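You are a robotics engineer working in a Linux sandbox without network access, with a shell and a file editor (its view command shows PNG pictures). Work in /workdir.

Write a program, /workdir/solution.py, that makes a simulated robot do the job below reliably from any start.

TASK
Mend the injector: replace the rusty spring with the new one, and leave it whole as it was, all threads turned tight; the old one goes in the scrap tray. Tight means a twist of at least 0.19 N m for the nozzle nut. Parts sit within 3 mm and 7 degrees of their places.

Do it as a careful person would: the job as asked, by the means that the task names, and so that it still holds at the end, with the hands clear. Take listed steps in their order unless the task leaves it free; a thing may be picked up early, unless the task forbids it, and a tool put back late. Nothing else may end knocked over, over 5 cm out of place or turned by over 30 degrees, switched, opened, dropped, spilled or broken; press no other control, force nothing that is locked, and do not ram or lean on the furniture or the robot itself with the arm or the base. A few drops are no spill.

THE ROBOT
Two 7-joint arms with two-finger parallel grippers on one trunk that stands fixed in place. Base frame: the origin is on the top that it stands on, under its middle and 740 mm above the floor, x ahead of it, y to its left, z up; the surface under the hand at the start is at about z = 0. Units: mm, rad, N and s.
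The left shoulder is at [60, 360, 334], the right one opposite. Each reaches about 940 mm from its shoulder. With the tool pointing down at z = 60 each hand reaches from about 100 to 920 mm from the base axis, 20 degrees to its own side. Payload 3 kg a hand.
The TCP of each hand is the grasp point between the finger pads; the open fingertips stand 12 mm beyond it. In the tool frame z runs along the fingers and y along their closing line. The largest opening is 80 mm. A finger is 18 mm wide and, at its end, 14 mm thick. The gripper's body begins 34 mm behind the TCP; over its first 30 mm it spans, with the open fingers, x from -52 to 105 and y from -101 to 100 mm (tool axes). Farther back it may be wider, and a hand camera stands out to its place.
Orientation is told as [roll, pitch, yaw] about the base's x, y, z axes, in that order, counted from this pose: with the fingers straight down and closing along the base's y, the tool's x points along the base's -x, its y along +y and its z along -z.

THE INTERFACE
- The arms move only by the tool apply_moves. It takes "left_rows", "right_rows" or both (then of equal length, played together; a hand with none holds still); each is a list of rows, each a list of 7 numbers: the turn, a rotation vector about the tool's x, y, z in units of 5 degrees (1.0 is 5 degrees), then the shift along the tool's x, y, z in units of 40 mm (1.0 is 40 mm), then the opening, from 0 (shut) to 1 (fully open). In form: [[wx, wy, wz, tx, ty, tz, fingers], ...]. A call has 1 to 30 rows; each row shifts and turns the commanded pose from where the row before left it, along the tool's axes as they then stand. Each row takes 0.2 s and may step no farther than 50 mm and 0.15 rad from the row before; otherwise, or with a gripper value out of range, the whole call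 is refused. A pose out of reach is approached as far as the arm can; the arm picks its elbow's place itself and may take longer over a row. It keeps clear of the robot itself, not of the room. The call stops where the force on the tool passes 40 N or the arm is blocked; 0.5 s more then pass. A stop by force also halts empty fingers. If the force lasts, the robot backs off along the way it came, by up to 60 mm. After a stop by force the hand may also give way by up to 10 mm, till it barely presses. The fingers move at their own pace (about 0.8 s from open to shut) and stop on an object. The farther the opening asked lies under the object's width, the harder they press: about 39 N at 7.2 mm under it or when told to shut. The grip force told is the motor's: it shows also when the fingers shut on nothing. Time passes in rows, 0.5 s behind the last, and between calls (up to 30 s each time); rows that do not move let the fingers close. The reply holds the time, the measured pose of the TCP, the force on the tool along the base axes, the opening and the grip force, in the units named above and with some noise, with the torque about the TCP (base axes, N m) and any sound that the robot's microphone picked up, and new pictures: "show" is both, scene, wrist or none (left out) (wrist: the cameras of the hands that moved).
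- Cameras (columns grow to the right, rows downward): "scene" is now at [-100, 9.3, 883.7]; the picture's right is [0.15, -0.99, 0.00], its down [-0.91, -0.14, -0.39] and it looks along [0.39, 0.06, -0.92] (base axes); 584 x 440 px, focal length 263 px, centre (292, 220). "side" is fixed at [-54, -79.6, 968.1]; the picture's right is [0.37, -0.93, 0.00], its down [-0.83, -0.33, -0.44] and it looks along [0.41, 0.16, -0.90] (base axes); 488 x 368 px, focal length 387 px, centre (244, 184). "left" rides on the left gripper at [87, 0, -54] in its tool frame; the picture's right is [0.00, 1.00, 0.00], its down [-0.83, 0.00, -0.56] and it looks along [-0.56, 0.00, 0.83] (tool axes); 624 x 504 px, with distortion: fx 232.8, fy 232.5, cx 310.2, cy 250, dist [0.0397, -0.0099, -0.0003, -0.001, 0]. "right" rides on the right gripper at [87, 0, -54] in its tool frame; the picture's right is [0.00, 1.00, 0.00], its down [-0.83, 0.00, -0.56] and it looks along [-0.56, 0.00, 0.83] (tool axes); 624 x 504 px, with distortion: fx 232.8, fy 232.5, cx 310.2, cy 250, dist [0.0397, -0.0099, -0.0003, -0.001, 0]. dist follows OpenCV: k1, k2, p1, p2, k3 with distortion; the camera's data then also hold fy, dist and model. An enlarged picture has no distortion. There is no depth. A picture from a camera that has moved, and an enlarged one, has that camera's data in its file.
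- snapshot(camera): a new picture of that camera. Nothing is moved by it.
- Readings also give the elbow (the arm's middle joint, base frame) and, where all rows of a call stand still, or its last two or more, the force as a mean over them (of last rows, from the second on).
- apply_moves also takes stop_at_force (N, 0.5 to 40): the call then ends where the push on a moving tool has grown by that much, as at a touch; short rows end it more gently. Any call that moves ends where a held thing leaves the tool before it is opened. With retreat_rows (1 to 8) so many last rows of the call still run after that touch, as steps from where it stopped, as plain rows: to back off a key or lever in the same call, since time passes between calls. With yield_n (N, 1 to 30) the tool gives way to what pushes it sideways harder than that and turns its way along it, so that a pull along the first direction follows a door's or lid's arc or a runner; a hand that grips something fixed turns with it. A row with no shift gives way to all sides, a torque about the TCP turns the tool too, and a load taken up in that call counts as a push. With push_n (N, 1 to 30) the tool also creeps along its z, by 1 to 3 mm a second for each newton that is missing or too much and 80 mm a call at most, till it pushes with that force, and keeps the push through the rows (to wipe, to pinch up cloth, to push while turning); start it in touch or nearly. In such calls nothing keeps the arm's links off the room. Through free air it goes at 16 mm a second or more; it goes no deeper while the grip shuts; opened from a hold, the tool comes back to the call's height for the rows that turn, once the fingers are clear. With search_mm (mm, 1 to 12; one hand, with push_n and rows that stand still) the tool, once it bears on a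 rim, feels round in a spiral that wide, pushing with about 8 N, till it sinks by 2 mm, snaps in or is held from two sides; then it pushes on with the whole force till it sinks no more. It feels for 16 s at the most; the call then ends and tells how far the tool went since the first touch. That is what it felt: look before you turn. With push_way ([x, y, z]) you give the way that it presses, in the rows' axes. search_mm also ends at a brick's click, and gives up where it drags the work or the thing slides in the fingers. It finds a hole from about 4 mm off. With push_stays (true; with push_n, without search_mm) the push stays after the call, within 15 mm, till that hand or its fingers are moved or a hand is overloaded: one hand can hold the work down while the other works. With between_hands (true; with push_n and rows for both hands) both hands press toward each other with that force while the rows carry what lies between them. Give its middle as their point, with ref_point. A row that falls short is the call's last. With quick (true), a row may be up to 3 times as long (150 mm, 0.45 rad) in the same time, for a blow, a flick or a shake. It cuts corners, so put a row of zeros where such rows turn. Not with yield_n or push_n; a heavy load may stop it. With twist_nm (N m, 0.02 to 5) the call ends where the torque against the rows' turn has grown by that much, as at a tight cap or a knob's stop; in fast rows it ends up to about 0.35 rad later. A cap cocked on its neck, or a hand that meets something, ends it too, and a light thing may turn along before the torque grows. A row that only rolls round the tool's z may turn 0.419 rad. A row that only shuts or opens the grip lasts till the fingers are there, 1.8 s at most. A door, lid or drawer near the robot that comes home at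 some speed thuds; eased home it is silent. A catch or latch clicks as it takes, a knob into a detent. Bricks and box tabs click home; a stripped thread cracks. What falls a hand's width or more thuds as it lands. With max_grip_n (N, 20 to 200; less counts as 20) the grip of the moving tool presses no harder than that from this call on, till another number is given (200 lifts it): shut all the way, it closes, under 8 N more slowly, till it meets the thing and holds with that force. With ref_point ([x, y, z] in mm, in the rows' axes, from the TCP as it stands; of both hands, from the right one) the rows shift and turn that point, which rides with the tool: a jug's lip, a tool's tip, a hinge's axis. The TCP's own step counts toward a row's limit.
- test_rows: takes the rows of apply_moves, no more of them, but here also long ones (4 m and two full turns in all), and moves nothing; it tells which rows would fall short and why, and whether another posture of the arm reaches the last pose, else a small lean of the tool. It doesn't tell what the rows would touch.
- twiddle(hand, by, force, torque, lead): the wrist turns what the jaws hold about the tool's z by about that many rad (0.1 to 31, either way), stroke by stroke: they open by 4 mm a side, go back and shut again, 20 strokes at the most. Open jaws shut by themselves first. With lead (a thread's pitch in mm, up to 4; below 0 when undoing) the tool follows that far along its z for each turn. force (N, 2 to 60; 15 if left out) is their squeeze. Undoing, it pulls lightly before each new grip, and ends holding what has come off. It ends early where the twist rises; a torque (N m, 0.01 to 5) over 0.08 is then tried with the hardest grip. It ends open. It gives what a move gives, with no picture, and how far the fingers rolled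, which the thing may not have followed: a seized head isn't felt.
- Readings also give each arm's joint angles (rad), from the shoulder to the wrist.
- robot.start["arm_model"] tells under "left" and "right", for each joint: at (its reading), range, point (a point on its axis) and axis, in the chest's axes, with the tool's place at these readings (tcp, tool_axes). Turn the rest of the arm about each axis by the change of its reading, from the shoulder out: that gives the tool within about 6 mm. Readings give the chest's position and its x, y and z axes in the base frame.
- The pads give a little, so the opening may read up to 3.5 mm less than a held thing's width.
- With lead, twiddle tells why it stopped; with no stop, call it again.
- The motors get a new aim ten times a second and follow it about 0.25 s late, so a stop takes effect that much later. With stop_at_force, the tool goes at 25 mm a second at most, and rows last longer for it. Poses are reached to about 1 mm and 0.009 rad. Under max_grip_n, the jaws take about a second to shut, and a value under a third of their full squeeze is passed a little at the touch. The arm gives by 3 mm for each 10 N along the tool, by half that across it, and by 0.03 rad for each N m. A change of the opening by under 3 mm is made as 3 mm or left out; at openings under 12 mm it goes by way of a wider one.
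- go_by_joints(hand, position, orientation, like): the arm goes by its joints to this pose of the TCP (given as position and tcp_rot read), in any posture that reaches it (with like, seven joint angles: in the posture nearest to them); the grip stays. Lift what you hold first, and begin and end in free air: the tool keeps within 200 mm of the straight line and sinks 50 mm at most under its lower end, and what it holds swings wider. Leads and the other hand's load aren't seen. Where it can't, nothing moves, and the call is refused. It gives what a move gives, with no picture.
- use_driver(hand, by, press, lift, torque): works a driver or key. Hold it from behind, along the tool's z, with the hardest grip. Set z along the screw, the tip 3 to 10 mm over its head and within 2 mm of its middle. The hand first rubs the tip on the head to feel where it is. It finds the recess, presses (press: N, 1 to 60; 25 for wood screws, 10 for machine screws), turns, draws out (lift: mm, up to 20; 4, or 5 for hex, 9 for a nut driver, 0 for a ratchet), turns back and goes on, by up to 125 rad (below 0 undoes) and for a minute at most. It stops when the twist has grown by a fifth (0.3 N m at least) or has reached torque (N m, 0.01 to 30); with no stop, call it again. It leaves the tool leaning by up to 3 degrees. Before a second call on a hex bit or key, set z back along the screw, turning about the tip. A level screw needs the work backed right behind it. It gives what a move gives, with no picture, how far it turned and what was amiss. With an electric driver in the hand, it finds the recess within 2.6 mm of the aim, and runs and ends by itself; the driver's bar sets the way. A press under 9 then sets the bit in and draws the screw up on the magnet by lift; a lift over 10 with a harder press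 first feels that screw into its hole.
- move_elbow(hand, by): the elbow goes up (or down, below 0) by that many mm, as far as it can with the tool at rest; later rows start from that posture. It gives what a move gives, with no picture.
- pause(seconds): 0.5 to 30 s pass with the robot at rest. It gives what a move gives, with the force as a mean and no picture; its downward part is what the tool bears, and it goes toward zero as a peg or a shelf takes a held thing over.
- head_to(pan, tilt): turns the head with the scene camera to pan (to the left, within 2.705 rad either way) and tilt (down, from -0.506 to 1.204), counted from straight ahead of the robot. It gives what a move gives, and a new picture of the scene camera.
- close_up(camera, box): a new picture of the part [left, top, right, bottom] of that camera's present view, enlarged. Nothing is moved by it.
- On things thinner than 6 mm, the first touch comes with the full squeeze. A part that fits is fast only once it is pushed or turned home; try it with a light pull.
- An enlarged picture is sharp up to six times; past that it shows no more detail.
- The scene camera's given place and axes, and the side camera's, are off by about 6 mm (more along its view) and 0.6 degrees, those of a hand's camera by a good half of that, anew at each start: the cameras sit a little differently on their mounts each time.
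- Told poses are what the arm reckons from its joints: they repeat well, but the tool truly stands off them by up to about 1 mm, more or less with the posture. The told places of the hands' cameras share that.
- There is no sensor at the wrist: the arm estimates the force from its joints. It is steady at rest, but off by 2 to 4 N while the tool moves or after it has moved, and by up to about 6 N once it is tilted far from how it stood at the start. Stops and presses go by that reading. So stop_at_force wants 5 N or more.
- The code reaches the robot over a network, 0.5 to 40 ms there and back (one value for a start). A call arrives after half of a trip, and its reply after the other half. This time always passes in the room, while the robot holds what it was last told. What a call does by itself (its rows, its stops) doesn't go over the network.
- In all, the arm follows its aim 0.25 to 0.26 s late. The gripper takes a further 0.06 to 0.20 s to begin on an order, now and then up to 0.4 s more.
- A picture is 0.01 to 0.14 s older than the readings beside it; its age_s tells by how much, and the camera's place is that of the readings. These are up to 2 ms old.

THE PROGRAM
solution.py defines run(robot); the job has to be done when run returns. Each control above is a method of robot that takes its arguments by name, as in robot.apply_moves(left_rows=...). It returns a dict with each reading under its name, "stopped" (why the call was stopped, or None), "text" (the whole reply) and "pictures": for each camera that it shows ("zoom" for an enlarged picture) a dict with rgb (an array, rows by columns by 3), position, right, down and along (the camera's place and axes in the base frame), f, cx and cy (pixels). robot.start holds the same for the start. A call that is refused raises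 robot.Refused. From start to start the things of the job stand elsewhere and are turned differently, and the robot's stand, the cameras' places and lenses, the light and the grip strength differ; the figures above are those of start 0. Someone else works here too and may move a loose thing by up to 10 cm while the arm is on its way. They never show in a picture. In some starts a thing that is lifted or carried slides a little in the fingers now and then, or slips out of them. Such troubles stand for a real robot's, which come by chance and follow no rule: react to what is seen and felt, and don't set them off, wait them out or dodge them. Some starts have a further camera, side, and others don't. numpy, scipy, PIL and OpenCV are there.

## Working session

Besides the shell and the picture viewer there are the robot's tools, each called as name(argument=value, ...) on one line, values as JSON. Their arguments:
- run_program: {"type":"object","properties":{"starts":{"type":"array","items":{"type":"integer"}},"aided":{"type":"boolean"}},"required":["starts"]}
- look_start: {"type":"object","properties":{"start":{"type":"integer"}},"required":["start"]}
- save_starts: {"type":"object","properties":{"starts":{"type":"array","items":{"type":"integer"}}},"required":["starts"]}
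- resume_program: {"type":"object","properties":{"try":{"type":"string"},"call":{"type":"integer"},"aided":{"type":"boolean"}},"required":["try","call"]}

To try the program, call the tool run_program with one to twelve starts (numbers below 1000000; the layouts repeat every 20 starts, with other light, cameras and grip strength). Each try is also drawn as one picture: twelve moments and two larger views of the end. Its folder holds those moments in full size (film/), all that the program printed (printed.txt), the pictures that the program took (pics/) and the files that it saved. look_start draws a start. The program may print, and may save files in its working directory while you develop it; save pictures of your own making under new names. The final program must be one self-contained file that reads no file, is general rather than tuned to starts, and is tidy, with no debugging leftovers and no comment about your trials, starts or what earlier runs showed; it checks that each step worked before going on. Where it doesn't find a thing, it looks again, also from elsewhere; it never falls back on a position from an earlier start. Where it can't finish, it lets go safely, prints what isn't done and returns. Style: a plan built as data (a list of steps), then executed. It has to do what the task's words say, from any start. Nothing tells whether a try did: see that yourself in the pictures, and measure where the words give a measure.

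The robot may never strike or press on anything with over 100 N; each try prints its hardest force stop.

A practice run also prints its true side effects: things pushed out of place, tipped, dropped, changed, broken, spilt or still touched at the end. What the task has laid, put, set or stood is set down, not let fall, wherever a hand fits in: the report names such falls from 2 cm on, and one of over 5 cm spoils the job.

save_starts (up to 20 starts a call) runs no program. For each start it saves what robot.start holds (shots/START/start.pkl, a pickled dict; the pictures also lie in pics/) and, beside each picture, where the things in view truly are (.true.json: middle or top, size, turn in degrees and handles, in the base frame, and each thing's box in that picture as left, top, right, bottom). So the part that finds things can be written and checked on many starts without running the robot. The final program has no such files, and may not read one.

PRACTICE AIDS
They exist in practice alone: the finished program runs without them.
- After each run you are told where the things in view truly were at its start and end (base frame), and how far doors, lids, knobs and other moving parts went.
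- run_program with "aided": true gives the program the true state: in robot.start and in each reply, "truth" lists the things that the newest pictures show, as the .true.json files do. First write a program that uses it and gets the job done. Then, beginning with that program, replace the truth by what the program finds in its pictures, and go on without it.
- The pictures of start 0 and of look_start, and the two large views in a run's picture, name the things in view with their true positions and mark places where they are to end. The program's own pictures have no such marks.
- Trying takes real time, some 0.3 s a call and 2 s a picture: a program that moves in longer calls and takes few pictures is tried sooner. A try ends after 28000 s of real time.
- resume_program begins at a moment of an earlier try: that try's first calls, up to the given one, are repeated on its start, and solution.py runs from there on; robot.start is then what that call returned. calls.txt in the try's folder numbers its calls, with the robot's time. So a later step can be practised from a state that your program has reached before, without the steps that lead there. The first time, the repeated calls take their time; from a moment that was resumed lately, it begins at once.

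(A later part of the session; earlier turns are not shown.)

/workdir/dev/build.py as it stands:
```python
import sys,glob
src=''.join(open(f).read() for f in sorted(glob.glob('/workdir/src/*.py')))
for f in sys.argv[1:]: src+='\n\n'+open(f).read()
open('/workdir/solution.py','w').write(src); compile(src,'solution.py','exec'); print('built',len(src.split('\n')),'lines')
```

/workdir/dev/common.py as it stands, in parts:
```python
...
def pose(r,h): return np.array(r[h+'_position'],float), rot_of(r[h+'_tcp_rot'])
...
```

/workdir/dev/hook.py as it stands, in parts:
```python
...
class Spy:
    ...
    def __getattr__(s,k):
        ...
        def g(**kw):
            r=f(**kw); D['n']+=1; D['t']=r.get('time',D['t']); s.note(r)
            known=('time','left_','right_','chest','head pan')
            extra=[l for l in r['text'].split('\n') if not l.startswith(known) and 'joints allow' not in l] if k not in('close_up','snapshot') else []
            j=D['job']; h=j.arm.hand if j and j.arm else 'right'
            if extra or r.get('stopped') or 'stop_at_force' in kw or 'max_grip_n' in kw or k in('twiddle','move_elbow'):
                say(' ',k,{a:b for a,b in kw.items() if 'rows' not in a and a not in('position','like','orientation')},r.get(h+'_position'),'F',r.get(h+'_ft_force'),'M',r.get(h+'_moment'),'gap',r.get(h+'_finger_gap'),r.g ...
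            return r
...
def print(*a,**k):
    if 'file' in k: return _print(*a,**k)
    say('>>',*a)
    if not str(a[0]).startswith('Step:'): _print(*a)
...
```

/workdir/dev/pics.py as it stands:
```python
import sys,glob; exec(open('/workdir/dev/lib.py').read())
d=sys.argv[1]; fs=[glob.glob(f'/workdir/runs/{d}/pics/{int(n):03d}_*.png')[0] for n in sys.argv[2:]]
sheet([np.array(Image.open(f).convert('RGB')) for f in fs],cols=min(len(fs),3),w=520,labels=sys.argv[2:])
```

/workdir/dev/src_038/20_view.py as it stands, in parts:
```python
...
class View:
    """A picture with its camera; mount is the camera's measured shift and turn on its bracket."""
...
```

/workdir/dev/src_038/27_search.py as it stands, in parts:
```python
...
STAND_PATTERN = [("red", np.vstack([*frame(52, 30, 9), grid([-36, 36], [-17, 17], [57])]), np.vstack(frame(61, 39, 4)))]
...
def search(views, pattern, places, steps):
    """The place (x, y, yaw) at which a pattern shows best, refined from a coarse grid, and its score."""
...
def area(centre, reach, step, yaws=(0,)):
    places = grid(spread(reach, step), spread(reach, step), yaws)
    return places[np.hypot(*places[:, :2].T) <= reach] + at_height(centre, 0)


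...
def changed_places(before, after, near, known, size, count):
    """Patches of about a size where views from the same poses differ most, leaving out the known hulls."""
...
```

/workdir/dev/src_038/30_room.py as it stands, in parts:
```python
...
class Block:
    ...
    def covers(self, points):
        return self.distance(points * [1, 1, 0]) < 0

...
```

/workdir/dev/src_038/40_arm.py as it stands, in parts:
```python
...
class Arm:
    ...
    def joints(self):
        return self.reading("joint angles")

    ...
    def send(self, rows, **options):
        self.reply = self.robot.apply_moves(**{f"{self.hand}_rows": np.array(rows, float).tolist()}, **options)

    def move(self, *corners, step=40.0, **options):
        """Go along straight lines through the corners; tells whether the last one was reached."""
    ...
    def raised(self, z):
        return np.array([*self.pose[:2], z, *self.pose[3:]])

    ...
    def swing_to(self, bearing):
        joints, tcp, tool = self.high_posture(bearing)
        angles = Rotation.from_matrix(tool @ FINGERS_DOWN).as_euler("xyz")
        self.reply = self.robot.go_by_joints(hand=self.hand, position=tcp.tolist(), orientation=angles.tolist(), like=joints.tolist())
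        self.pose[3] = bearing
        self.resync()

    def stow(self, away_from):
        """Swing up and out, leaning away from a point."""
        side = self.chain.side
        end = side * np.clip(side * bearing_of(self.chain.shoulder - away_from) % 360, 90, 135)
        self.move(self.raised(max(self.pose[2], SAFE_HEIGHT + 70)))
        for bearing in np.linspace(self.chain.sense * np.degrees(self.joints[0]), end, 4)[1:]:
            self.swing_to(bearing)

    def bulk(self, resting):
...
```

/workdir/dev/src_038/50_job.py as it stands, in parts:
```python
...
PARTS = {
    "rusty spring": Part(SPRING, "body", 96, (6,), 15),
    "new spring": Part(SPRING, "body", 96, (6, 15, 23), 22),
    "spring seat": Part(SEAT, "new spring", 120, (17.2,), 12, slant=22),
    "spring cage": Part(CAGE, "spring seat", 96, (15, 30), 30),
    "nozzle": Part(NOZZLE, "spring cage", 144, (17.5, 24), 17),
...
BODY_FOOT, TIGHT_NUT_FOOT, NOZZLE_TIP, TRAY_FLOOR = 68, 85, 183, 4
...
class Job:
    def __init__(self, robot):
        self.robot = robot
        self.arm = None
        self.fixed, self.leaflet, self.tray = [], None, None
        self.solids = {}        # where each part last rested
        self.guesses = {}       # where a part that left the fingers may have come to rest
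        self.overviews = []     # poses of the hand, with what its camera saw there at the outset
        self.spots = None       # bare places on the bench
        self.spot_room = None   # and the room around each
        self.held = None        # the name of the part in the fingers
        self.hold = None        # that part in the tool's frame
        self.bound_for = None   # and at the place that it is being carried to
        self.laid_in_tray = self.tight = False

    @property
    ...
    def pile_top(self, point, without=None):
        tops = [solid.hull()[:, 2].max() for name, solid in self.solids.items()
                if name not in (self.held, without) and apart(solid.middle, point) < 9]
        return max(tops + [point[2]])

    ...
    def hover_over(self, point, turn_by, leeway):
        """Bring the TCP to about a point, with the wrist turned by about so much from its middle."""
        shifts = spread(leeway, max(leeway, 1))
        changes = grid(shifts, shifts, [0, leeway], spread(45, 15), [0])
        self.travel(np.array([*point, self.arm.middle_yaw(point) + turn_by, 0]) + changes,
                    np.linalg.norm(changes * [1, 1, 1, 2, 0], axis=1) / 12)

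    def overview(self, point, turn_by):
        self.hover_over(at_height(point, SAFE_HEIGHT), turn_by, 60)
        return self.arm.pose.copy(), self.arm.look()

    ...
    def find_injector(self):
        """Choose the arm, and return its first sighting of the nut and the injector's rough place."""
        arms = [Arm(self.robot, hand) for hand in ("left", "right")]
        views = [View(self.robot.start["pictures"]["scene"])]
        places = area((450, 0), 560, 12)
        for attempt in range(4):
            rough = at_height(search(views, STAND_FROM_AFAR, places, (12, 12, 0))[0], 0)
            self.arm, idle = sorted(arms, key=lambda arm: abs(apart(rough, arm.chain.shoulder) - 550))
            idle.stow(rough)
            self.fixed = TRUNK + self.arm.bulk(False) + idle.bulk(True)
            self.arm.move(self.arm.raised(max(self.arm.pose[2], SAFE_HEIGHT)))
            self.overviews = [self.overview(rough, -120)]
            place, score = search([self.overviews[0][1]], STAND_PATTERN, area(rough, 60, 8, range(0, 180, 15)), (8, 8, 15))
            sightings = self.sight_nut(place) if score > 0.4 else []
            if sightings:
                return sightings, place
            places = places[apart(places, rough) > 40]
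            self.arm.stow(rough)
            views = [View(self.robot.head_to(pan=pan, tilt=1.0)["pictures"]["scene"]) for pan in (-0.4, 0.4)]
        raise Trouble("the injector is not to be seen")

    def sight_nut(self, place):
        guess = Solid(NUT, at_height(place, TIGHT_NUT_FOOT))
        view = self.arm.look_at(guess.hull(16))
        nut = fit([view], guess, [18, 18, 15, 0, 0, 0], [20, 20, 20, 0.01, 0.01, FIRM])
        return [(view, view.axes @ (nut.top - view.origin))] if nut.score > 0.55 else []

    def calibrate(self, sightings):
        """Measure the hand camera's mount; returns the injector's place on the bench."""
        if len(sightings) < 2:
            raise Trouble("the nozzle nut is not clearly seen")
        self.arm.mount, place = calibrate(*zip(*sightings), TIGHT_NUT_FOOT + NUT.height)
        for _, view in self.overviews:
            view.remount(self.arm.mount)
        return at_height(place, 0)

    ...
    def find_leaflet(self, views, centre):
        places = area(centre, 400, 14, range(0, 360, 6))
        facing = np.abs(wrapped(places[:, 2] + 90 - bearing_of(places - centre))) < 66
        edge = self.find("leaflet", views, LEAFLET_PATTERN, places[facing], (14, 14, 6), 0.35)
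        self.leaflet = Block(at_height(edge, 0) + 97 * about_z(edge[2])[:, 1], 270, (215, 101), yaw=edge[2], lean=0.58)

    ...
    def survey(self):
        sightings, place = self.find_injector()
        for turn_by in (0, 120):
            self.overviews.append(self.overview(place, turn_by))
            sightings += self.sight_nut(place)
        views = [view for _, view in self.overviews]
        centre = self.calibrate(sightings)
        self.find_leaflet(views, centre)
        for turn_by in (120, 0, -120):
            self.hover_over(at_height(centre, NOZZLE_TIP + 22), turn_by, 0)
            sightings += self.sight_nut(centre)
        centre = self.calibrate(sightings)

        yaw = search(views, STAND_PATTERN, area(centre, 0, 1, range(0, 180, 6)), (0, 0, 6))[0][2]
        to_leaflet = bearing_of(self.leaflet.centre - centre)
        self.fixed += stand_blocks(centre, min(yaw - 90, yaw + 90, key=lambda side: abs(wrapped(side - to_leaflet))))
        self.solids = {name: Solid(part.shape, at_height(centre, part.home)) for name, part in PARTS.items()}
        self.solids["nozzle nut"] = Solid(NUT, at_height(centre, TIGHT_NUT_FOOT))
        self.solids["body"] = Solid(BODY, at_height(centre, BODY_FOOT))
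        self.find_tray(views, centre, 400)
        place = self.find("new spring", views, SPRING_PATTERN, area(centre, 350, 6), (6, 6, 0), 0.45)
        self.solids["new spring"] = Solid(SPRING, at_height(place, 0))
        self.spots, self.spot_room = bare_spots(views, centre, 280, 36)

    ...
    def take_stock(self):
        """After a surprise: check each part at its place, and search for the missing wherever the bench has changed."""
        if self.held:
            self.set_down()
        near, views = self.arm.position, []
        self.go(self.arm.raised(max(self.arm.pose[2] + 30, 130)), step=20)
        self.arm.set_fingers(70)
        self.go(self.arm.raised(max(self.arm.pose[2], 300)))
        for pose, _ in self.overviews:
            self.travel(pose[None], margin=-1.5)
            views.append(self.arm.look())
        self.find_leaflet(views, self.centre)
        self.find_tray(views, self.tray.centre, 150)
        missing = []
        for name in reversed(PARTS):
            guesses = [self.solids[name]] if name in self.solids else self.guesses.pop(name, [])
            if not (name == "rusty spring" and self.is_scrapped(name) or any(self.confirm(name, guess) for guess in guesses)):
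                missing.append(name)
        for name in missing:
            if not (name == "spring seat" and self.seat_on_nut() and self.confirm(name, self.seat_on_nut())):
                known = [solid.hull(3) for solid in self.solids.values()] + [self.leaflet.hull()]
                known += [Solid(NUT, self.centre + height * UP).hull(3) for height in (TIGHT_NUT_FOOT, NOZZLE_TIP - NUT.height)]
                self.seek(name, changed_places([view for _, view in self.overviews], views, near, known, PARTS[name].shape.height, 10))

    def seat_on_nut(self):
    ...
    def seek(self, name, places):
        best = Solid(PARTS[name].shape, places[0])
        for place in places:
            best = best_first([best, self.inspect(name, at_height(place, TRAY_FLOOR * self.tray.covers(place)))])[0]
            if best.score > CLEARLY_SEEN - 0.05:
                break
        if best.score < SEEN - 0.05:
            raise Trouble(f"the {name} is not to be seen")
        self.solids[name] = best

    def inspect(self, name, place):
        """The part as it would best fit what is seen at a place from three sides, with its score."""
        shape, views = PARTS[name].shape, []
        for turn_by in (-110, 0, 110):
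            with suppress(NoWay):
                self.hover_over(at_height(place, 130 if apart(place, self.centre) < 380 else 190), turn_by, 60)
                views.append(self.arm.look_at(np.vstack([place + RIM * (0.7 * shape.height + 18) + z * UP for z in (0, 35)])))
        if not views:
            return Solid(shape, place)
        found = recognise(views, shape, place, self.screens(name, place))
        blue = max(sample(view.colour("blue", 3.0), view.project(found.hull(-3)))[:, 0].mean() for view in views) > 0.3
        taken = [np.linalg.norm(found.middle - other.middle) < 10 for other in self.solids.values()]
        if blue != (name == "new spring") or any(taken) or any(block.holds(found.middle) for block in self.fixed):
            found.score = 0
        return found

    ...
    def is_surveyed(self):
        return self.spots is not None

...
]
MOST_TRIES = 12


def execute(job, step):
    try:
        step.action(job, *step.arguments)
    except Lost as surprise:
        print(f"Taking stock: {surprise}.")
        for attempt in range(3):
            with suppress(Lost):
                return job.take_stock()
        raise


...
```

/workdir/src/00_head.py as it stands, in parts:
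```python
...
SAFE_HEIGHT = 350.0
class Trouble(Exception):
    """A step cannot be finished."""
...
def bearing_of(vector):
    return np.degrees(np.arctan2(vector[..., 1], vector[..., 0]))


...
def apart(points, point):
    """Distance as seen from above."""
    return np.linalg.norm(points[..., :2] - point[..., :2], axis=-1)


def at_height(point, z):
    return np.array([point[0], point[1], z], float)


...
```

run_program(starts=[127,128,129,130,131,132,133])

```text
start 127: the program ran to its end; ended at 863 s after 282 calls; force stops 0; side effects: none; picture: runs/039_start127/film.png
truly, at the start (base frame, mm): new spring middle [617.0, 44.0, 15.0], turned -22.0 degrees; nozzle middle [595.0, -130.0, 164.0], turned 90.0 degrees; nozzle nut middle [595.0, -130.0, 126.0], turned 90.0 degrees; scrap tray top [727.0, -188.0, 4.0], turned 95.0 degrees; leaflet middle [336.0, -184.0, 133.0], turned 83.0 degrees; carton middle [318.0, 231.0, 23.0], turned 87.0 degrees
truly, at the end (base frame, mm): new spring middle [595.0, -130.0, 111.0], turned -28.0 degrees; spring seat middle [520.0, -21.0, 91.0], turned 72.0 degrees; spring cage middle [620.0, -326.0, 24.0], turned 82.0 degrees; nozzle middle [700.0, -16.0, 20.0], turned 86.0 degrees; nozzle nut middle [521.0, -26.0, 41.0], turned -180.0 degrees; scrap tray top [727.0, -188.0, 4.0], turned 95.0 degrees; leaflet middle [336.0, -184.0, 133.0], turned 83.0 degrees; scrap tray middle [727.0, -188.0, 14.0], turned 95.0 degrees
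Step: find the injector, the new spring and the tray.
Step: unscrew the nozzle nut and set it aside.
Step: set the nozzle aside.
Step: set the spring cage aside.
Step: rest the spring seat on the nut.
Step: put the rusty spring in the scrap tray.
Step: fit the new spring.
Taking stock: the new spring is not where it was.
Step: fit the new spring.
Step: fit the spring seat.
Taking stock: the spring seat is not in the fingers.
Stopped: the spring seat is not to be seen. Not done: fit the spring seat; fit the spring cage; fit the nozzle; set the nozzle nut on its thread; screw the nozzle nut tight.

start 128: the program ran to its end; ended at 572 s after 189 calls; force stops 0; side effects: none; picture: runs/039_start128/film.png
truly, at the start (base frame, mm): new spring middle [735.0, -49.0, 15.0], turned -85.0 degrees; nozzle middle [595.0, -130.0, 164.0], turned 90.0 degrees; nozzle nut middle [595.0, -130.0, 126.0], turned 90.0 degrees; scrap tray top [521.0, 104.0, 4.0], turned 127.0 degrees; leaflet middle [307.0, -163.0, 133.0], turned 83.0 degrees; scrap tray middle [521.0, 104.0, 14.0], turned 127.0 degrees
truly, at the end (base frame, mm): new spring middle [595.0, -130.0, 111.0], turned -97.0 degrees; nozzle middle [595.0, -130.0, 164.0], turned 78.0 degrees; nozzle nut middle [595.0, -130.0, 126.0], turned -171.0 degrees; rusty spring middle [523.0, 101.0, 19.0], turned 123.0 degrees; scrap tray top [521.0, 104.0, 4.0], turned 127.0 degrees; leaflet middle [307.0, -163.0, 133.0], turned 83.0 degrees; scrap tray middle [521.0, 104.0, 14.0], turned 127.0 degrees
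Step: find the injector, the new spring and the tray.
Step: unscrew the nozzle nut and set it aside.
Step: set the nozzle aside.
Step: set the spring cage aside.
Step: rest the spring seat on the nut.
Step: put the rusty spring in the scrap tray.
Step: fit the new spring.
Step: fit the spring seat.
Step: fit the spring cage.
Step: fit the nozzle.
Step: set the nozzle nut on its thread.
Step: screw the nozzle nut tight.
Step: take the hand clear.
The injector is mended.

start 129: the program ran to its end; ended at 722 s after 247 calls; force stops 0; side effects: none; picture: runs/039_start129/film.png
truly, at the start (base frame, mm): new spring middle [651.0, -204.0, 15.0], turned -119.0 degrees; nozzle middle [695.0, -230.0, 164.0], turned 90.0 degrees; nozzle nut middle [695.0, -230.0, 126.0], turned 90.0 degrees; scrap tray top [662.0, -12.0, 4.0], turned -2.0 degrees; leaflet middle [458.0, -315.0, 133.0], turned 89.0 degrees; carton middle [418.0, 131.0, 23.0], turned 87.0 degrees; grease tin middle [310.0, 117.0, 30.0], turned 91.0 degrees; carton middle [425.0, 240.0, 20.0], turned 85.0 degrees; scrap tray middle [662.0, -12.0, 14.0], turned -2.0 degrees
truly, at the end (base frame, mm): new spring middle [695.0, -230.0, 111.0], turned -120.0 degrees; nozzle middle [695.0, -230.0, 164.0], turned 12.0 degrees; nozzle nut middle [695.0, -230.0, 126.0], turned 3.0 degrees; rusty spring middle [661.0, -15.0, 14.0], turned 164.0 degrees; scrap tray top [662.0, -12.0, 4.0], turned -2.0 degrees; leaflet middle [458.0, -315.0, 133.0], turned 89.0 degrees; scrap tray middle [662.0, -12.0, 14.0], turned -2.0 degrees
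Step: find the injector, the new spring and the tray.
Step: unscrew the nozzle nut and set it aside.
Step: set the nozzle aside.
Step: set the spring cage aside.
Step: rest the spring seat on the nut.
Step: put the rusty spring in the scrap tray.
Taking stock: the rusty spring is not in the fingers.
Step: put the rusty spring in the scrap tray.
Step: fit the new spring.
Step: fit the spring seat.
Step: fit the spring cage.
Step: fit the nozzle.
Step: set the nozzle nut on its thread.
Step: screw the nozzle nut tight.
Step: take the hand clear.
The injector is mended.

start 130: the program ran to its end; ended at 696 s after 231 calls; force stops 0; side effects: none; picture: runs/039_start130/film.png
truly, at the start (base frame, mm): new spring middle [261.0, 40.0, 15.0], turned 51.0 degrees; nozzle middle [305.0, 130.0, 164.0], turned -90.0 degrees; nozzle nut middle [305.0, 130.0, 126.0], turned -90.0 degrees; scrap tray top [273.0, -106.0, 4.0], turned -72.0 degrees; leaflet middle [558.0, 157.0, 133.0], turned -101.0 degrees; carton middle [571.0, 506.0, 28.0], turned -88.0 degrees; cleaner spray can middle [673.0, 605.0, 100.0], turned -94.0 degrees
truly, at the end (base frame, mm): new spring middle [305.0, 129.0, 111.0], turned 45.0 degrees; nozzle middle [305.0, 130.0, 164.0], turned -113.0 degrees; nozzle nut middle [305.0, 130.0, 126.0], turned -29.0 degrees; rusty spring middle [269.0, -108.0, 19.0], turned -148.0 degrees; scrap tray top [273.0, -106.0, 4.0], turned -72.0 degrees; leaflet middle [558.0, 157.0, 133.0], turned -101.0 degrees; scrap tray middle [273.0, -106.0, 14.0], turned -72.0 degrees
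Step: find the injector, the new spring and the tray.
Step: unscrew the nozzle nut and set it aside.
Step: set the nozzle aside.
Step: set the spring cage aside.
Step: rest the spring seat on the nut.
Step: put the rusty spring in the scrap tray.
Step: fit the new spring.
Taking stock: the new spring is not where it was.
Step: fit the new spring.
Step: fit the spring seat.
Step: fit the spring cage.
Step: fit the nozzle.
Step: set the nozzle nut on its thread.
Step: screw the nozzle nut tight.
Step: take the hand clear.
The injector is mended.

start 131: the program ran to its end; ended at 589 s after 189 calls; force stops 0; side effects: none; picture: runs/039_start131/film.png
truly, at the start (base frame, mm): new spring middle [719.0, -77.0, 15.0], turned -63.0 degrees; nozzle middle [595.0, -130.0, 164.0], turned 90.0 degrees; nozzle nut middle [595.0, -130.0, 126.0], turned 90.0 degrees; scrap tray top [703.0, -199.0, 4.0], turned 100.0 degrees; leaflet middle [329.0, -98.0, 133.0], turned 95.0 degrees; carton middle [329.0, -506.0, 28.0], turned 92.0 degrees; cleaner spray can middle [227.0, -605.0, 100.0], turned 86.0 degrees; lapping tin middle [222.0, -517.0, 23.0], turned 89.0 degrees
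truly, at the end (base frame, mm): new spring middle [595.0, -130.0, 111.0], turned -59.0 degrees; nozzle middle [595.0, -129.0, 164.0], turned 87.0 degrees; nozzle nut middle [595.0, -130.0, 126.0], turned 9.0 degrees; rusty spring middle [705.0, -199.0, 19.0], turned 17.0 degrees; scrap tray top [703.0, -199.0, 4.0], turned 100.0 degrees; scrap tray middle [703.0, -199.0, 14.0], turned 100.0 degrees; leaflet middle [329.0, -98.0, 133.0], turned 95.0 degrees
Step: find the injector, the new spring and the tray.
Step: unscrew the nozzle nut and set it aside.
Step: set the nozzle aside.
Step: set the spring cage aside.
Step: rest the spring seat on the nut.
Step: put the rusty spring in the scrap tray.
Step: fit the new spring.
Step: fit the spring seat.
Step: fit the spring cage.
Step: fit the nozzle.
Step: set the nozzle nut on its thread.
Step: screw the nozzle nut tight.
Step: take the hand clear.
The injector is mended.

start 132: the program ran to its end; ended at 33 s after 21 calls; force stops 0; side effects: none; picture: runs/039_start132/film.png
truly, at the start (base frame, mm): new spring middle [157.0, 228.0, 15.0], turned 114.0 degrees; nozzle nut middle [205.0, 230.0, 126.0], turned -90.0 degrees; scrap tray top [197.0, 41.0, 4.0], turned -174.0 degrees; leaflet middle [493.0, 278.0, 133.0], turned -95.0 degrees; cleaner spray can middle [573.0, 705.0, 100.0], turned -94.0 degrees; carton middle [471.0, 606.0, 28.0], turned -88.0 degrees; carton middle [482.0, -131.0, 23.0], turned -93.0 degrees; grease tin middle [590.0, -118.0, 30.0], turned -89.0 degrees
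truly, at the end (base frame, mm): new spring middle [157.0, 228.0, 15.0], turned 114.0 degrees; nozzle middle [205.0, 230.0, 164.0], turned -90.0 degrees; nozzle nut middle [205.0, 230.0, 126.0], turned -90.0 degrees; scrap tray top [197.0, 41.0, 4.0], turned -174.0 degrees
Step: find the injector, the new spring and the tray.
Stopped: there is no free way for the arm. Not done: find the injector, the new spring and the tray; unscrew the nozzle nut and set it aside; set the nozzle aside; set the spring cage aside; rest the spring seat on the nut; put the rusty spring in the scrap tray; fit the new spring; fit the spring seat; fit the spring cage; fit the nozzle; set the nozzle nut on its thread; screw the nozzle nut tight.

start 133: the program ran to its end; ended at 615 s after 202 calls; force stops 0; side effects: none; picture: runs/039_start133/film.png
truly, at the start (base frame, mm): new spring middle [517.0, -97.0, 15.0], turned 137.0 degrees; nozzle middle [595.0, -130.0, 164.0], turned 90.0 degrees; nozzle nut middle [595.0, -130.0, 126.0], turned 90.0 degrees; scrap tray top [606.0, 63.0, 4.0], turned 104.0 degrees; leaflet middle [346.0, -140.0, 133.0], turned 84.0 degrees; scrap tray middle [606.0, 63.0, 14.0], turned 104.0 degrees
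truly, at the end (base frame, mm): new spring middle [595.0, -130.0, 111.0], turned 140.0 degrees; nozzle middle [595.0, -130.0, 164.0], turned 20.0 degrees; nozzle nut middle [595.0, -130.0, 126.0], turned 30.0 degrees; rusty spring middle [608.0, 61.0, 19.0], turned 38.0 degrees; scrap tray top [606.0, 63.0, 4.0], turned 104.0 degrees; leaflet middle [346.0, -140.0, 133.0], turned 84.0 degrees; scrap tray middle [606.0, 63.0, 14.0], turned 104.0 degrees
Step: find the injector, the new spring and the tray.
Step: unscrew the nozzle nut and set it aside.
Step: set the nozzle aside.
Step: set the spring cage aside.
Step: rest the spring seat on the nut.
Step: put the rusty spring in the scrap tray.
Step: fit the new spring.
Step: fit the spring seat.
Step: fit the spring cage.
Step: fit the nozzle.
Step: set the nozzle nut on its thread.
Step: screw the nozzle nut tight.
Step: take the hand clear.
The injector is mended.
```

```bash
cd /workdir; cat runs/039_start132/calls.txt | tr '\n' ';'; echo; ls runs/039_start132/pics | grep png | tr '\n' ' '; echo; ls runs/039_start127/pics | grep png | tail -72 | tr '\n' ' '; echo; awk '$1>=150 && $1<=200' runs/039_start127/calls.txt | tr '\n' ';' | sed 's/apply_moves/m/g; s/close_up/c/g'; python3 dev/build.py dev/hook.py
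```

```text
1 1.5 s apply_moves;2 3.5 s go_by_joints;3 5.8 s go_by_joints;4 8.2 s go_by_joints;5 9.1 s apply_moves;6 11.8 s apply_moves;7 11.8 s snapshot;8 11.9 s close_up;9 13.4 s apply_moves;10 16.5 s go_by_joints;11 18.9 s go_by_joints;12 22.0 s go_by_joints;13 23.4 s head_to;14 24.9 s head_to;15 25.9 s apply_moves;16 26.6 s go_by_joints;17 27.4 s go_by_joints;18 28.2 s go_by_joints;19 29.9 s apply_moves;20 31.8 s apply_moves;21 32.7 s apply_moves;
000_left.png 000_right.png 000_scene.png 000_side.png 009_right.png 010_zoom.png 016_scene.png 017_scene.png 
140_right.png 142_zoom.png 145_zoom.png 147_zoom.png 149_zoom.png 151_zoom.png 154_zoom.png 156_zoom.png 158_zoom.png 161_zoom.png 163_zoom.png 165_zoom.png 171_zoom.png 173_zoom.png 178_zoom.png 180_zoom.png 185_zoom.png 193_right.png 195_right.png 197_right.png 199_zoom.png 202_zoom.png 204_zoom.png 206_zoom.png 207_zoom.png 209_zoom.png 210_zoom.png 214_zoom.png 215_zoom.png 217_zoom.png 218_zoom.png 220_zoom.png 221_zoom.png 224_zoom.png 225_zoom.png 228_zoom.png 230_zoom.png 231_zoom.png 233_zoom.png 234_zoom.png 237_zoom.png 238_zoom.png 242_zoom.png 244_zoom.png 246_zoom.png 249_zoom.png 252_zoom.png 254_zoom.png 257_zoom.png 259_zoom.png 262_zoom.png 265_zoom.png 267_zoom.png 269_zoom.png 273_zoom.png 275_zoom.png 277_zoom.png 280_zoom.png 282_zoom.png 286_zoom.png 290_zoom.png 292_zoom.png 294_zoom.png 297_zoom.png 299_zoom.png 301_zoom.png 303_zoom.png 305_zoom.png 307_zoom.png 311_zoom.png 313_zoom.png 315_zoom.png 
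150 464.6 s m;151 466.7 s m;152 468.1 s m;153 469.6 s m;154 469.6 s c;155 472.6 s m;156 472.6 s c;157 473.9 s m;158 476.6 s m;159 478.5 s m;160 480.5 s m;161 480.5 s c;162 482.6 s m;163 483.8 s m;164 485.1 s m;165 486.8 s m;166 488.4 s m;167 493.4 s m;168 493.4 s snapshot;169 497.7 s m;170 497.7 s snapshot;171 501.9 s m;172 502.0 s snapshot;173 507.6 s m;174 507.6 s c;175 512.1 s m;176 512.1 s c;177 518.0 s m;178 518.1 s c;179 523.5 s m;180 523.5 s c;181 523.6 s c;182 530.5 s m;183 530.5 s c;184 530.6 s c;185 540.6 s m;186 541.5 s m;187 541.6 s c;188 541.7 s c;189 548.4 s m;190 548.4 s c;191 548.6 s c;192 555.3 s m;193 555.3 s c;194 555.5 s c;195 564.9 s m;196 565.8 s m;197 565.8 s c;198 566.0 s c;199 571.8 s m;200 571.9 s c;built 1777 lines
```

run_program(starts=[132], aided=true)

```text
start 132: the program ran to its end; ended at 33 s after 21 calls; force stops 0; side effects: none; picture: runs/040_start132/film.png
truly, at the start (base frame, mm): new spring middle [157.0, 228.0, 15.0], turned 114.0 degrees; nozzle nut middle [205.0, 230.0, 126.0], turned -90.0 degrees; scrap tray top [197.0, 41.0, 4.0], turned -174.0 degrees; leaflet middle [493.0, 278.0, 133.0], turned -95.0 degrees; cleaner spray can middle [573.0, 705.0, 100.0], turned -94.0 degrees; carton middle [471.0, 606.0, 28.0], turned -88.0 degrees; carton middle [482.0, -131.0, 23.0], turned -93.0 degrees; grease tin middle [590.0, -118.0, 30.0], turned -89.0 degrees
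truly, at the end (base frame, mm): new spring middle [157.0, 228.0, 15.0], turned 114.0 degrees; nozzle middle [205.0, 230.0, 164.0], turned -90.0 degrees; nozzle nut middle [205.0, 230.0, 126.0], turned -90.0 degrees; scrap tray top [197.0, 41.0, 4.0], turned -174.0 degrees
Stopped: there is no free way for the arm. Not done: find the injector, the new spring and the tray; unscrew the nozzle nut and set it aside; set the nozzle aside; set the spring cage aside; rest the spring seat on the nut; put the rusty spring in the scrap tray; fit the new spring; fit the spring seat; fit the spring cage; fit the nozzle; set the nozzle nut on its thread; screw the nozzle nut tight.
real 19 cpu 1 MB 199
```

```bash
cd /workdir && cut -c1-220 runs/040_start132/log.txt | head -30; python3 dev/pics.py 039_start132 0 9 10 16 17; ls runs/039_start132/pics | head -3
```

```text
[0 0s] >> Step: find the injector, the new spring and the tray.
[0 0s]   search red [190.8 213.    0. ] 0.74
[5 9s]   rate [250.8 213.  350.    2.1   0. ] z [421. 350.] room [172, 64, 64] slack 0.84 cost 12 q [ 58.   9.  14. 104.  -2.  67.  71.]
[7 12s]   search red [204.4 231.   90.8] 0.85
[8 12s]    fit#0 sight_nut nozzle nut 0.46 [204.3 229.9  76.7] moved [-0.1 -1.1 -8.3] lean 0.5 ERR [-0.4  0.1 -8.8] 0
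[14 25s]   search red [195. 237.   0.] 0.62
[19 30s]   rate ('NO WAY', array([135. , 177. , 350. , -42.8,   0. ]), 126, array([-92.6,   5.8, -11.1,  86. ,   1.4,  88.3,  -0.9]))
[19 30s] let_go
[21 33s] >> Stopped: there is no free way for the arm. Not done: find the injector, the new spring and the tray; unscrew the nozzle nut and set it aside; set the nozzle aside; set the spring cage aside; rest the spring s
000_left.json
000_left.png
000_right.json
```

View /tmp/m.png

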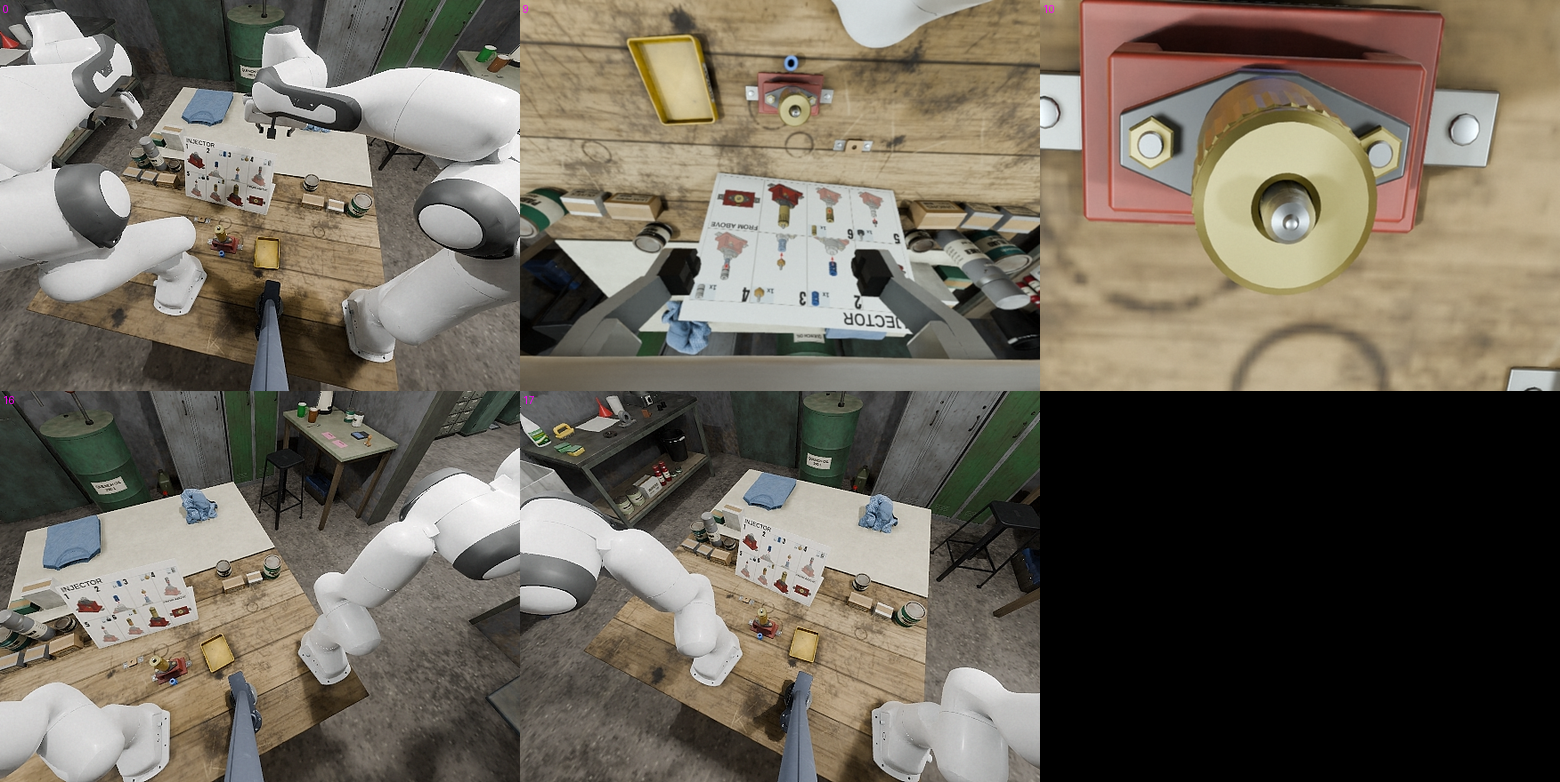

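```bash
cd /workdir && python3 dev/pics.py 039_start127 180 185 202 204 206 207 209 210 215; for f in runs/0{2,3}*/log.txt; do grep -h " sight_nut " $f | head -6 | awk '{printf "%s ", $7}'; echo; done | awk 'NF==6' > /tmp/sn.txt; python3 -c "
import numpy as np; a=np.loadtxt('/tmp/sn.txt'); print(a.shape); print(np.sort(a,0)[:6]); print(np.median(a,0))"
```

```text
(45, 6)
[[0.56 0.79 0.53 0.72 0.71 0.7 ]
 [0.62 0.79 0.73 0.74 0.72 0.71]
 [0.75 0.79 0.75 0.74 0.76 0.73]
 [0.77 0.8  0.78 0.74 0.77 0.73]
 [0.77 0.8  0.78 0.75 0.77 0.73]
 [0.78 0.8  0.78 0.75 0.77 0.73]]
[0.82 0.83 0.81 0.76 0.8  0.78]
```

View /tmp/m.png

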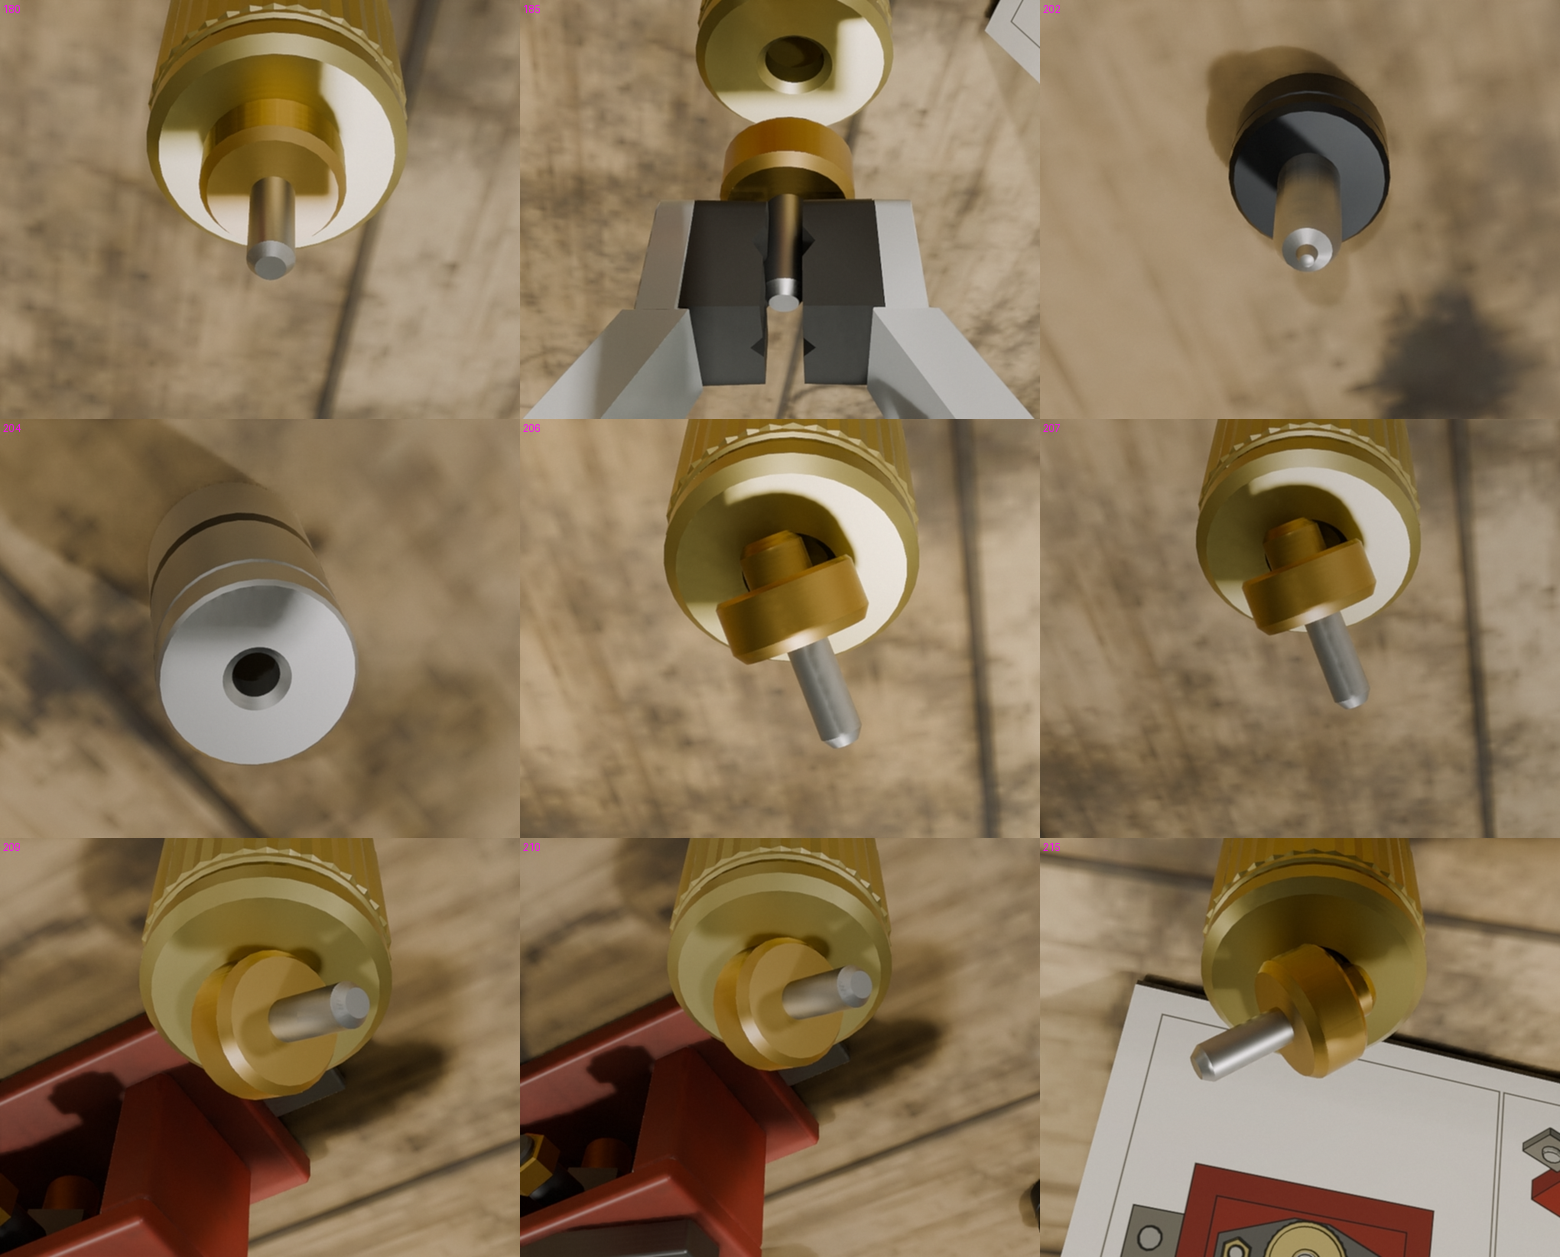

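```bash
cd /workdir && python3 - <<'E'
def sub(f,a,b):
    s=open(f).read(); assert s.count(a)==1,(f,a); open(f,'w').write(s.replace(a,b))
J='src/50_job.py'; A='src/40_arm.py'
sub(A,'''    def stow(self, away_from):
        """Swing up and out, leaning away from a point."""
        side = self.chain.side
        end = side * np.clip(side * bearing_of(self.chain.shoulder - away_from) % 360, 90, 135)
        self.move(self.raised(max(self.pose[2], SAFE_HEIGHT + 70)))
        for bearing in np.linspace(self.chain.sense * np.degrees(self.joints[0]), end, 4)[1:]:
            self.swing_to(bearing)
''','''    def sweep_to(self, end):
        """Go up and round the shoulder to a bearing."""
        self.move(self.raised(max(self.pose[2], SAFE_HEIGHT + 70)))
        for bearing in np.linspace(self.chain.sense * np.degrees(self.joints[0]), end, 4)[1:]:
            self.swing_to(bearing)

    def stow(self, away_from):
        """Swing up and out, leaning away from a point."""
        side = self.chain.side
        self.sweep_to(side * np.clip(side * bearing_of(self.chain.shoulder - away_from) % 360, 90, 135))
''')
sub(J,'''        """Choose the arm, and return its first sighting of the nut and the injector's rough place."""''',
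      '''        """Choose the arm and look with it from three sides; returns its sightings of the nut."""''')
sub(J,'''            self.arm.move(self.arm.raised(max(self.arm.pose[2], SAFE_HEIGHT)))
            self.overviews = [self.overview(rough, -120)]
            place, score = search([self.overviews[0][1]], STAND_PATTERN, area(rough, 60, 8, range(0, 180, 15)), (8, 8, 15))
            sightings = self.sight_nut(place) if score > 0.4 else []
            if sightings:
                return sightings, place
            places = places[apart(places, rough) > 40]
            self.arm.stow(rough)
            views = [View(self.robot.head_to(pan=pan, tilt=1.0)["pictures"]["scene"]) for pan in (-0.4, 0.4)]
        raise Trouble("the injector is not to be seen")
''','''            if attempt:
                self.arm.sweep_to(np.clip(bearing_of(rough - self.arm.chain.shoulder), -45, 45))
            self.arm.move(self.arm.raised(max(self.arm.pose[2], SAFE_HEIGHT)))
            with suppress(NoWay):
                if sightings := self.look_round(rough):
                    return sightings
            places = places[apart(places, rough) > 40]
            self.arm.stow(rough)
            views = [View(self.robot.head_to(pan=pan, tilt=1.0)["pictures"]["scene"]) for pan in (-0.4, 0.4)]
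        raise Trouble("the injector is not to be seen")

    def look_round(self, rough):
        self.overviews, sightings, place = [], [], rough
        for turn_by in (-120, 0, 120):
            self.overviews.append(self.overview(place, turn_by))
            if not sightings:
                views = [view for _, view in self.overviews]
                found, score = search(views, STAND_PATTERN, area(rough, 60, 8, range(0, 180, 15)), (8, 8, 15))
                if score < 0.4:
                    continue
                place = found
            sightings += self.sight_nut(place)
        return sightings
''')
sub(J,'''        if len(sightings) < 2:
            raise Trouble("the nozzle nut is not clearly seen")
        self.arm.mount''','''        self.arm.mount''')
sub(J,'''        sightings, place = self.find_injector()
        for turn_by in (0, 120):
            self.overviews.append(self.overview(place, turn_by))
            sightings += self.sight_nut(place)
        views = [view for _, view in self.overviews]
        centre = self.calibrate(sightings)
        self.find_leaflet(views, centre)
        for turn_by in (120, 0, -120):
            self.hover_over(at_height(centre, NOZZLE_TIP + 22), turn_by, 0)
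            sightings += self.sight_nut(centre)
        centre = self.calibrate(sightings)
''','''        far, close = self.find_injector(), []
        views = [view for _, view in self.overviews]
        centre = self.calibrate(far)
        self.find_leaflet(views, centre)
        for turn_by in (120, 0, -120, -60, 60):
            if len(close) < 3:
                with suppress(NoWay):
                    self.hover_over(at_height(centre, NOZZLE_TIP + 22), turn_by, 0)
                    close += self.sight_nut(centre)
        if len(close) < 2:
            raise Trouble("the nozzle nut is not clearly seen")
        centre = self.calibrate(far + close)
''')
sub(J,'''        """After a surprise: check each part at its place, and search for the missing wherever the bench has changed."""''',
      '''        """After a surprise: check each part at its place; seek the missing where the bench has changed, then on the piles."""''')
sub(J,'''        missing = []
''','''        missing = {}
''')
sub(J,'''                missing.append(name)
        for name in missing:
''','''                missing[name] = [at_height(guess.foot, 0) for guess in guesses if guess.base > 40]
        for name, piles in missing.items():
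''')
sub(J,'''                self.seek(name, changed_places([view for _, view in self.overviews], views, near, known, PARTS[name].shape.height, 10))
''','''                changed = changed_places([view for _, view in self.overviews], views, near, known, PARTS[name].shape.height, 10)
                self.seek(name, [at_height(place, TRAY_FLOOR * self.tray.covers(place)) for place in changed]
                          + [at_height(pile, self.pile_top(pile)) for pile in piles])
''')
sub(J,'''self.inspect(name, at_height(place, TRAY_FLOOR * self.tray.covers(place)))])[0]''','''self.inspect(name, place)])[0]''')
sub(J,'''                self.hover_over(at_height(place, 130 if apart(place, self.centre) < 380 else 190), turn_by, 60)''',
      '''                self.hover_over(at_height(place, max(130 if apart(place, self.centre) < 380 else 190, place[2] + 70)), turn_by, 60)''')
sub(J,'''        self.laid_in_tray = self.tight = False
''','''        self.setbacks = 0       # how often a step has got stuck
        self.laid_in_tray = self.tight = False
''')
sub(J,'''MOST_TRIES = 12
''','''MOST_TRIES, MOST_SETBACKS = 12, 2
''')
sub(J,'''    except Lost as surprise:
        print(f"Taking stock''','''    except Trouble as surprise:
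        job.setbacks += not isinstance(surprise, Lost)
        if job.setbacks > MOST_SETBACKS or not job.is_surveyed():
            raise
        print(f"Taking stock''')
E
cat dev/lib.py | head -30; cat dev/x_drop.py; cat runs/039_start127/pics/206_zoom.json | head -c 600
```

```text
import sys,pickle,glob,time,json; sys.path.insert(0,"/workdir/dev")
for f in sorted(glob.glob('/workdir/src/*.py')): exec(compile(open(f).read(),f,'exec'))
from PIL import Image,ImageDraw
np.set_printoptions(suppress=True,linewidth=200,precision=2)
def overlay(v,solids,others=(),col=(0,255,0),im=None):
    im=v.rgb.copy() if im is None else im
    for s in solids:
        P,T=s.outline(v,others,1.2)
        for u in v.project(P): im[int(round(u[1])):int(round(u[1]))+2,int(round(u[0])):int(round(u[0]))+2]=col
    return im
def sheet(ims,cols=4,w=468,out='/tmp/m.png',labels=None):
    h=int(w*ims[0].shape[0]/ims[0].shape[1]); W=Image.new('RGB',(w*cols,h*((len(ims)+cols-1)//cols)))
    for i,m in enumerate(ims):
        m=Image.fromarray(m).resize((w,h),Image.LANCZOS)
        if labels: ImageDraw.Draw(m).text((3,3),str(labels[i]),fill=(255,0,255))
        W.paste(m,(w*(i%cols),h*(i//cols)))
    W.save(out)
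class Fake:
    def __init__(s,start): s.start=start
def surveys():
    for f in sorted(glob.glob('/workdir/runs/01[345]_*/survey.pkl'),key=lambda f:int(f.split('start')[1].split('/')[0])):
        yield int(f.split('start')[1].split('/')[0]),pickle.load(open(f,'rb'))
def dec(d):
    v=View.__new__(View); v.__dict__.update(d); v.maps={}; v.rgb=cv2.imdecode(d['picture']['rgb'],1); return v
SH={'nozzle nut':NUT,'nozzle':NOZZLE,'spring cage':CAGE,'spring seat':SEAT,'new spring':SPRING,'rusty spring':SPRING,'body':BODY}
# practice only: open the fingers on purpose during some carries
RNG=np.random.default_rng(int(time.time()*1000)%2**31); DROP=dict(left=3,row=None,p=0.4)
_pull=Job.pull
def pull(self,name):
    DROP['row']=int(RNG.integers(8,45)) if DROP['left'] and RNG.random()<DROP['p'] else None
    return _pull(self,name)
Job.pull=pull
_send=Arm.send
def send(self,rows,**o):
    j=D['job']
    if j.held and DROP['row'] is not None and 'max_grip_n' not in o:
        if DROP['row']>=len(rows): DROP['row']-=len(rows)
        elif j.load().base<25 or 'stop_at_force' in o: DROP['row']=0
        else:
            k=DROP['row']; DROP['row']=None; DROP['left']-=1; rows=[list(r) for r in rows[:k+3]]
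            for r in rows[k:]: r[6]=min(self.gap+22,80)/80
            _send(self,rows); say('DROP',j.held,self.position); _print('DROP',j.held)
            _send(self,[[0,0,0,0,0,0,rows[-1][6]]]*4+[[0,0,0,0,0,0,0]]*0)
            self.reply=dict(self.reply,stopped='left the tool',text='left the tool'); return
    _send(self,rows,**o)
Arm.send=send
{"position": [508.5, -110.4, 194.8], "right": [-0.9882, 0.1532, -0.0016], "down": [0.1253, 0.8144, 0.5667], "along": [0.0881, 0.5597, -0.8239], "f": 1149.4, "cx": 346.8, "cy": 153.0, "age_s": 0.031}
```

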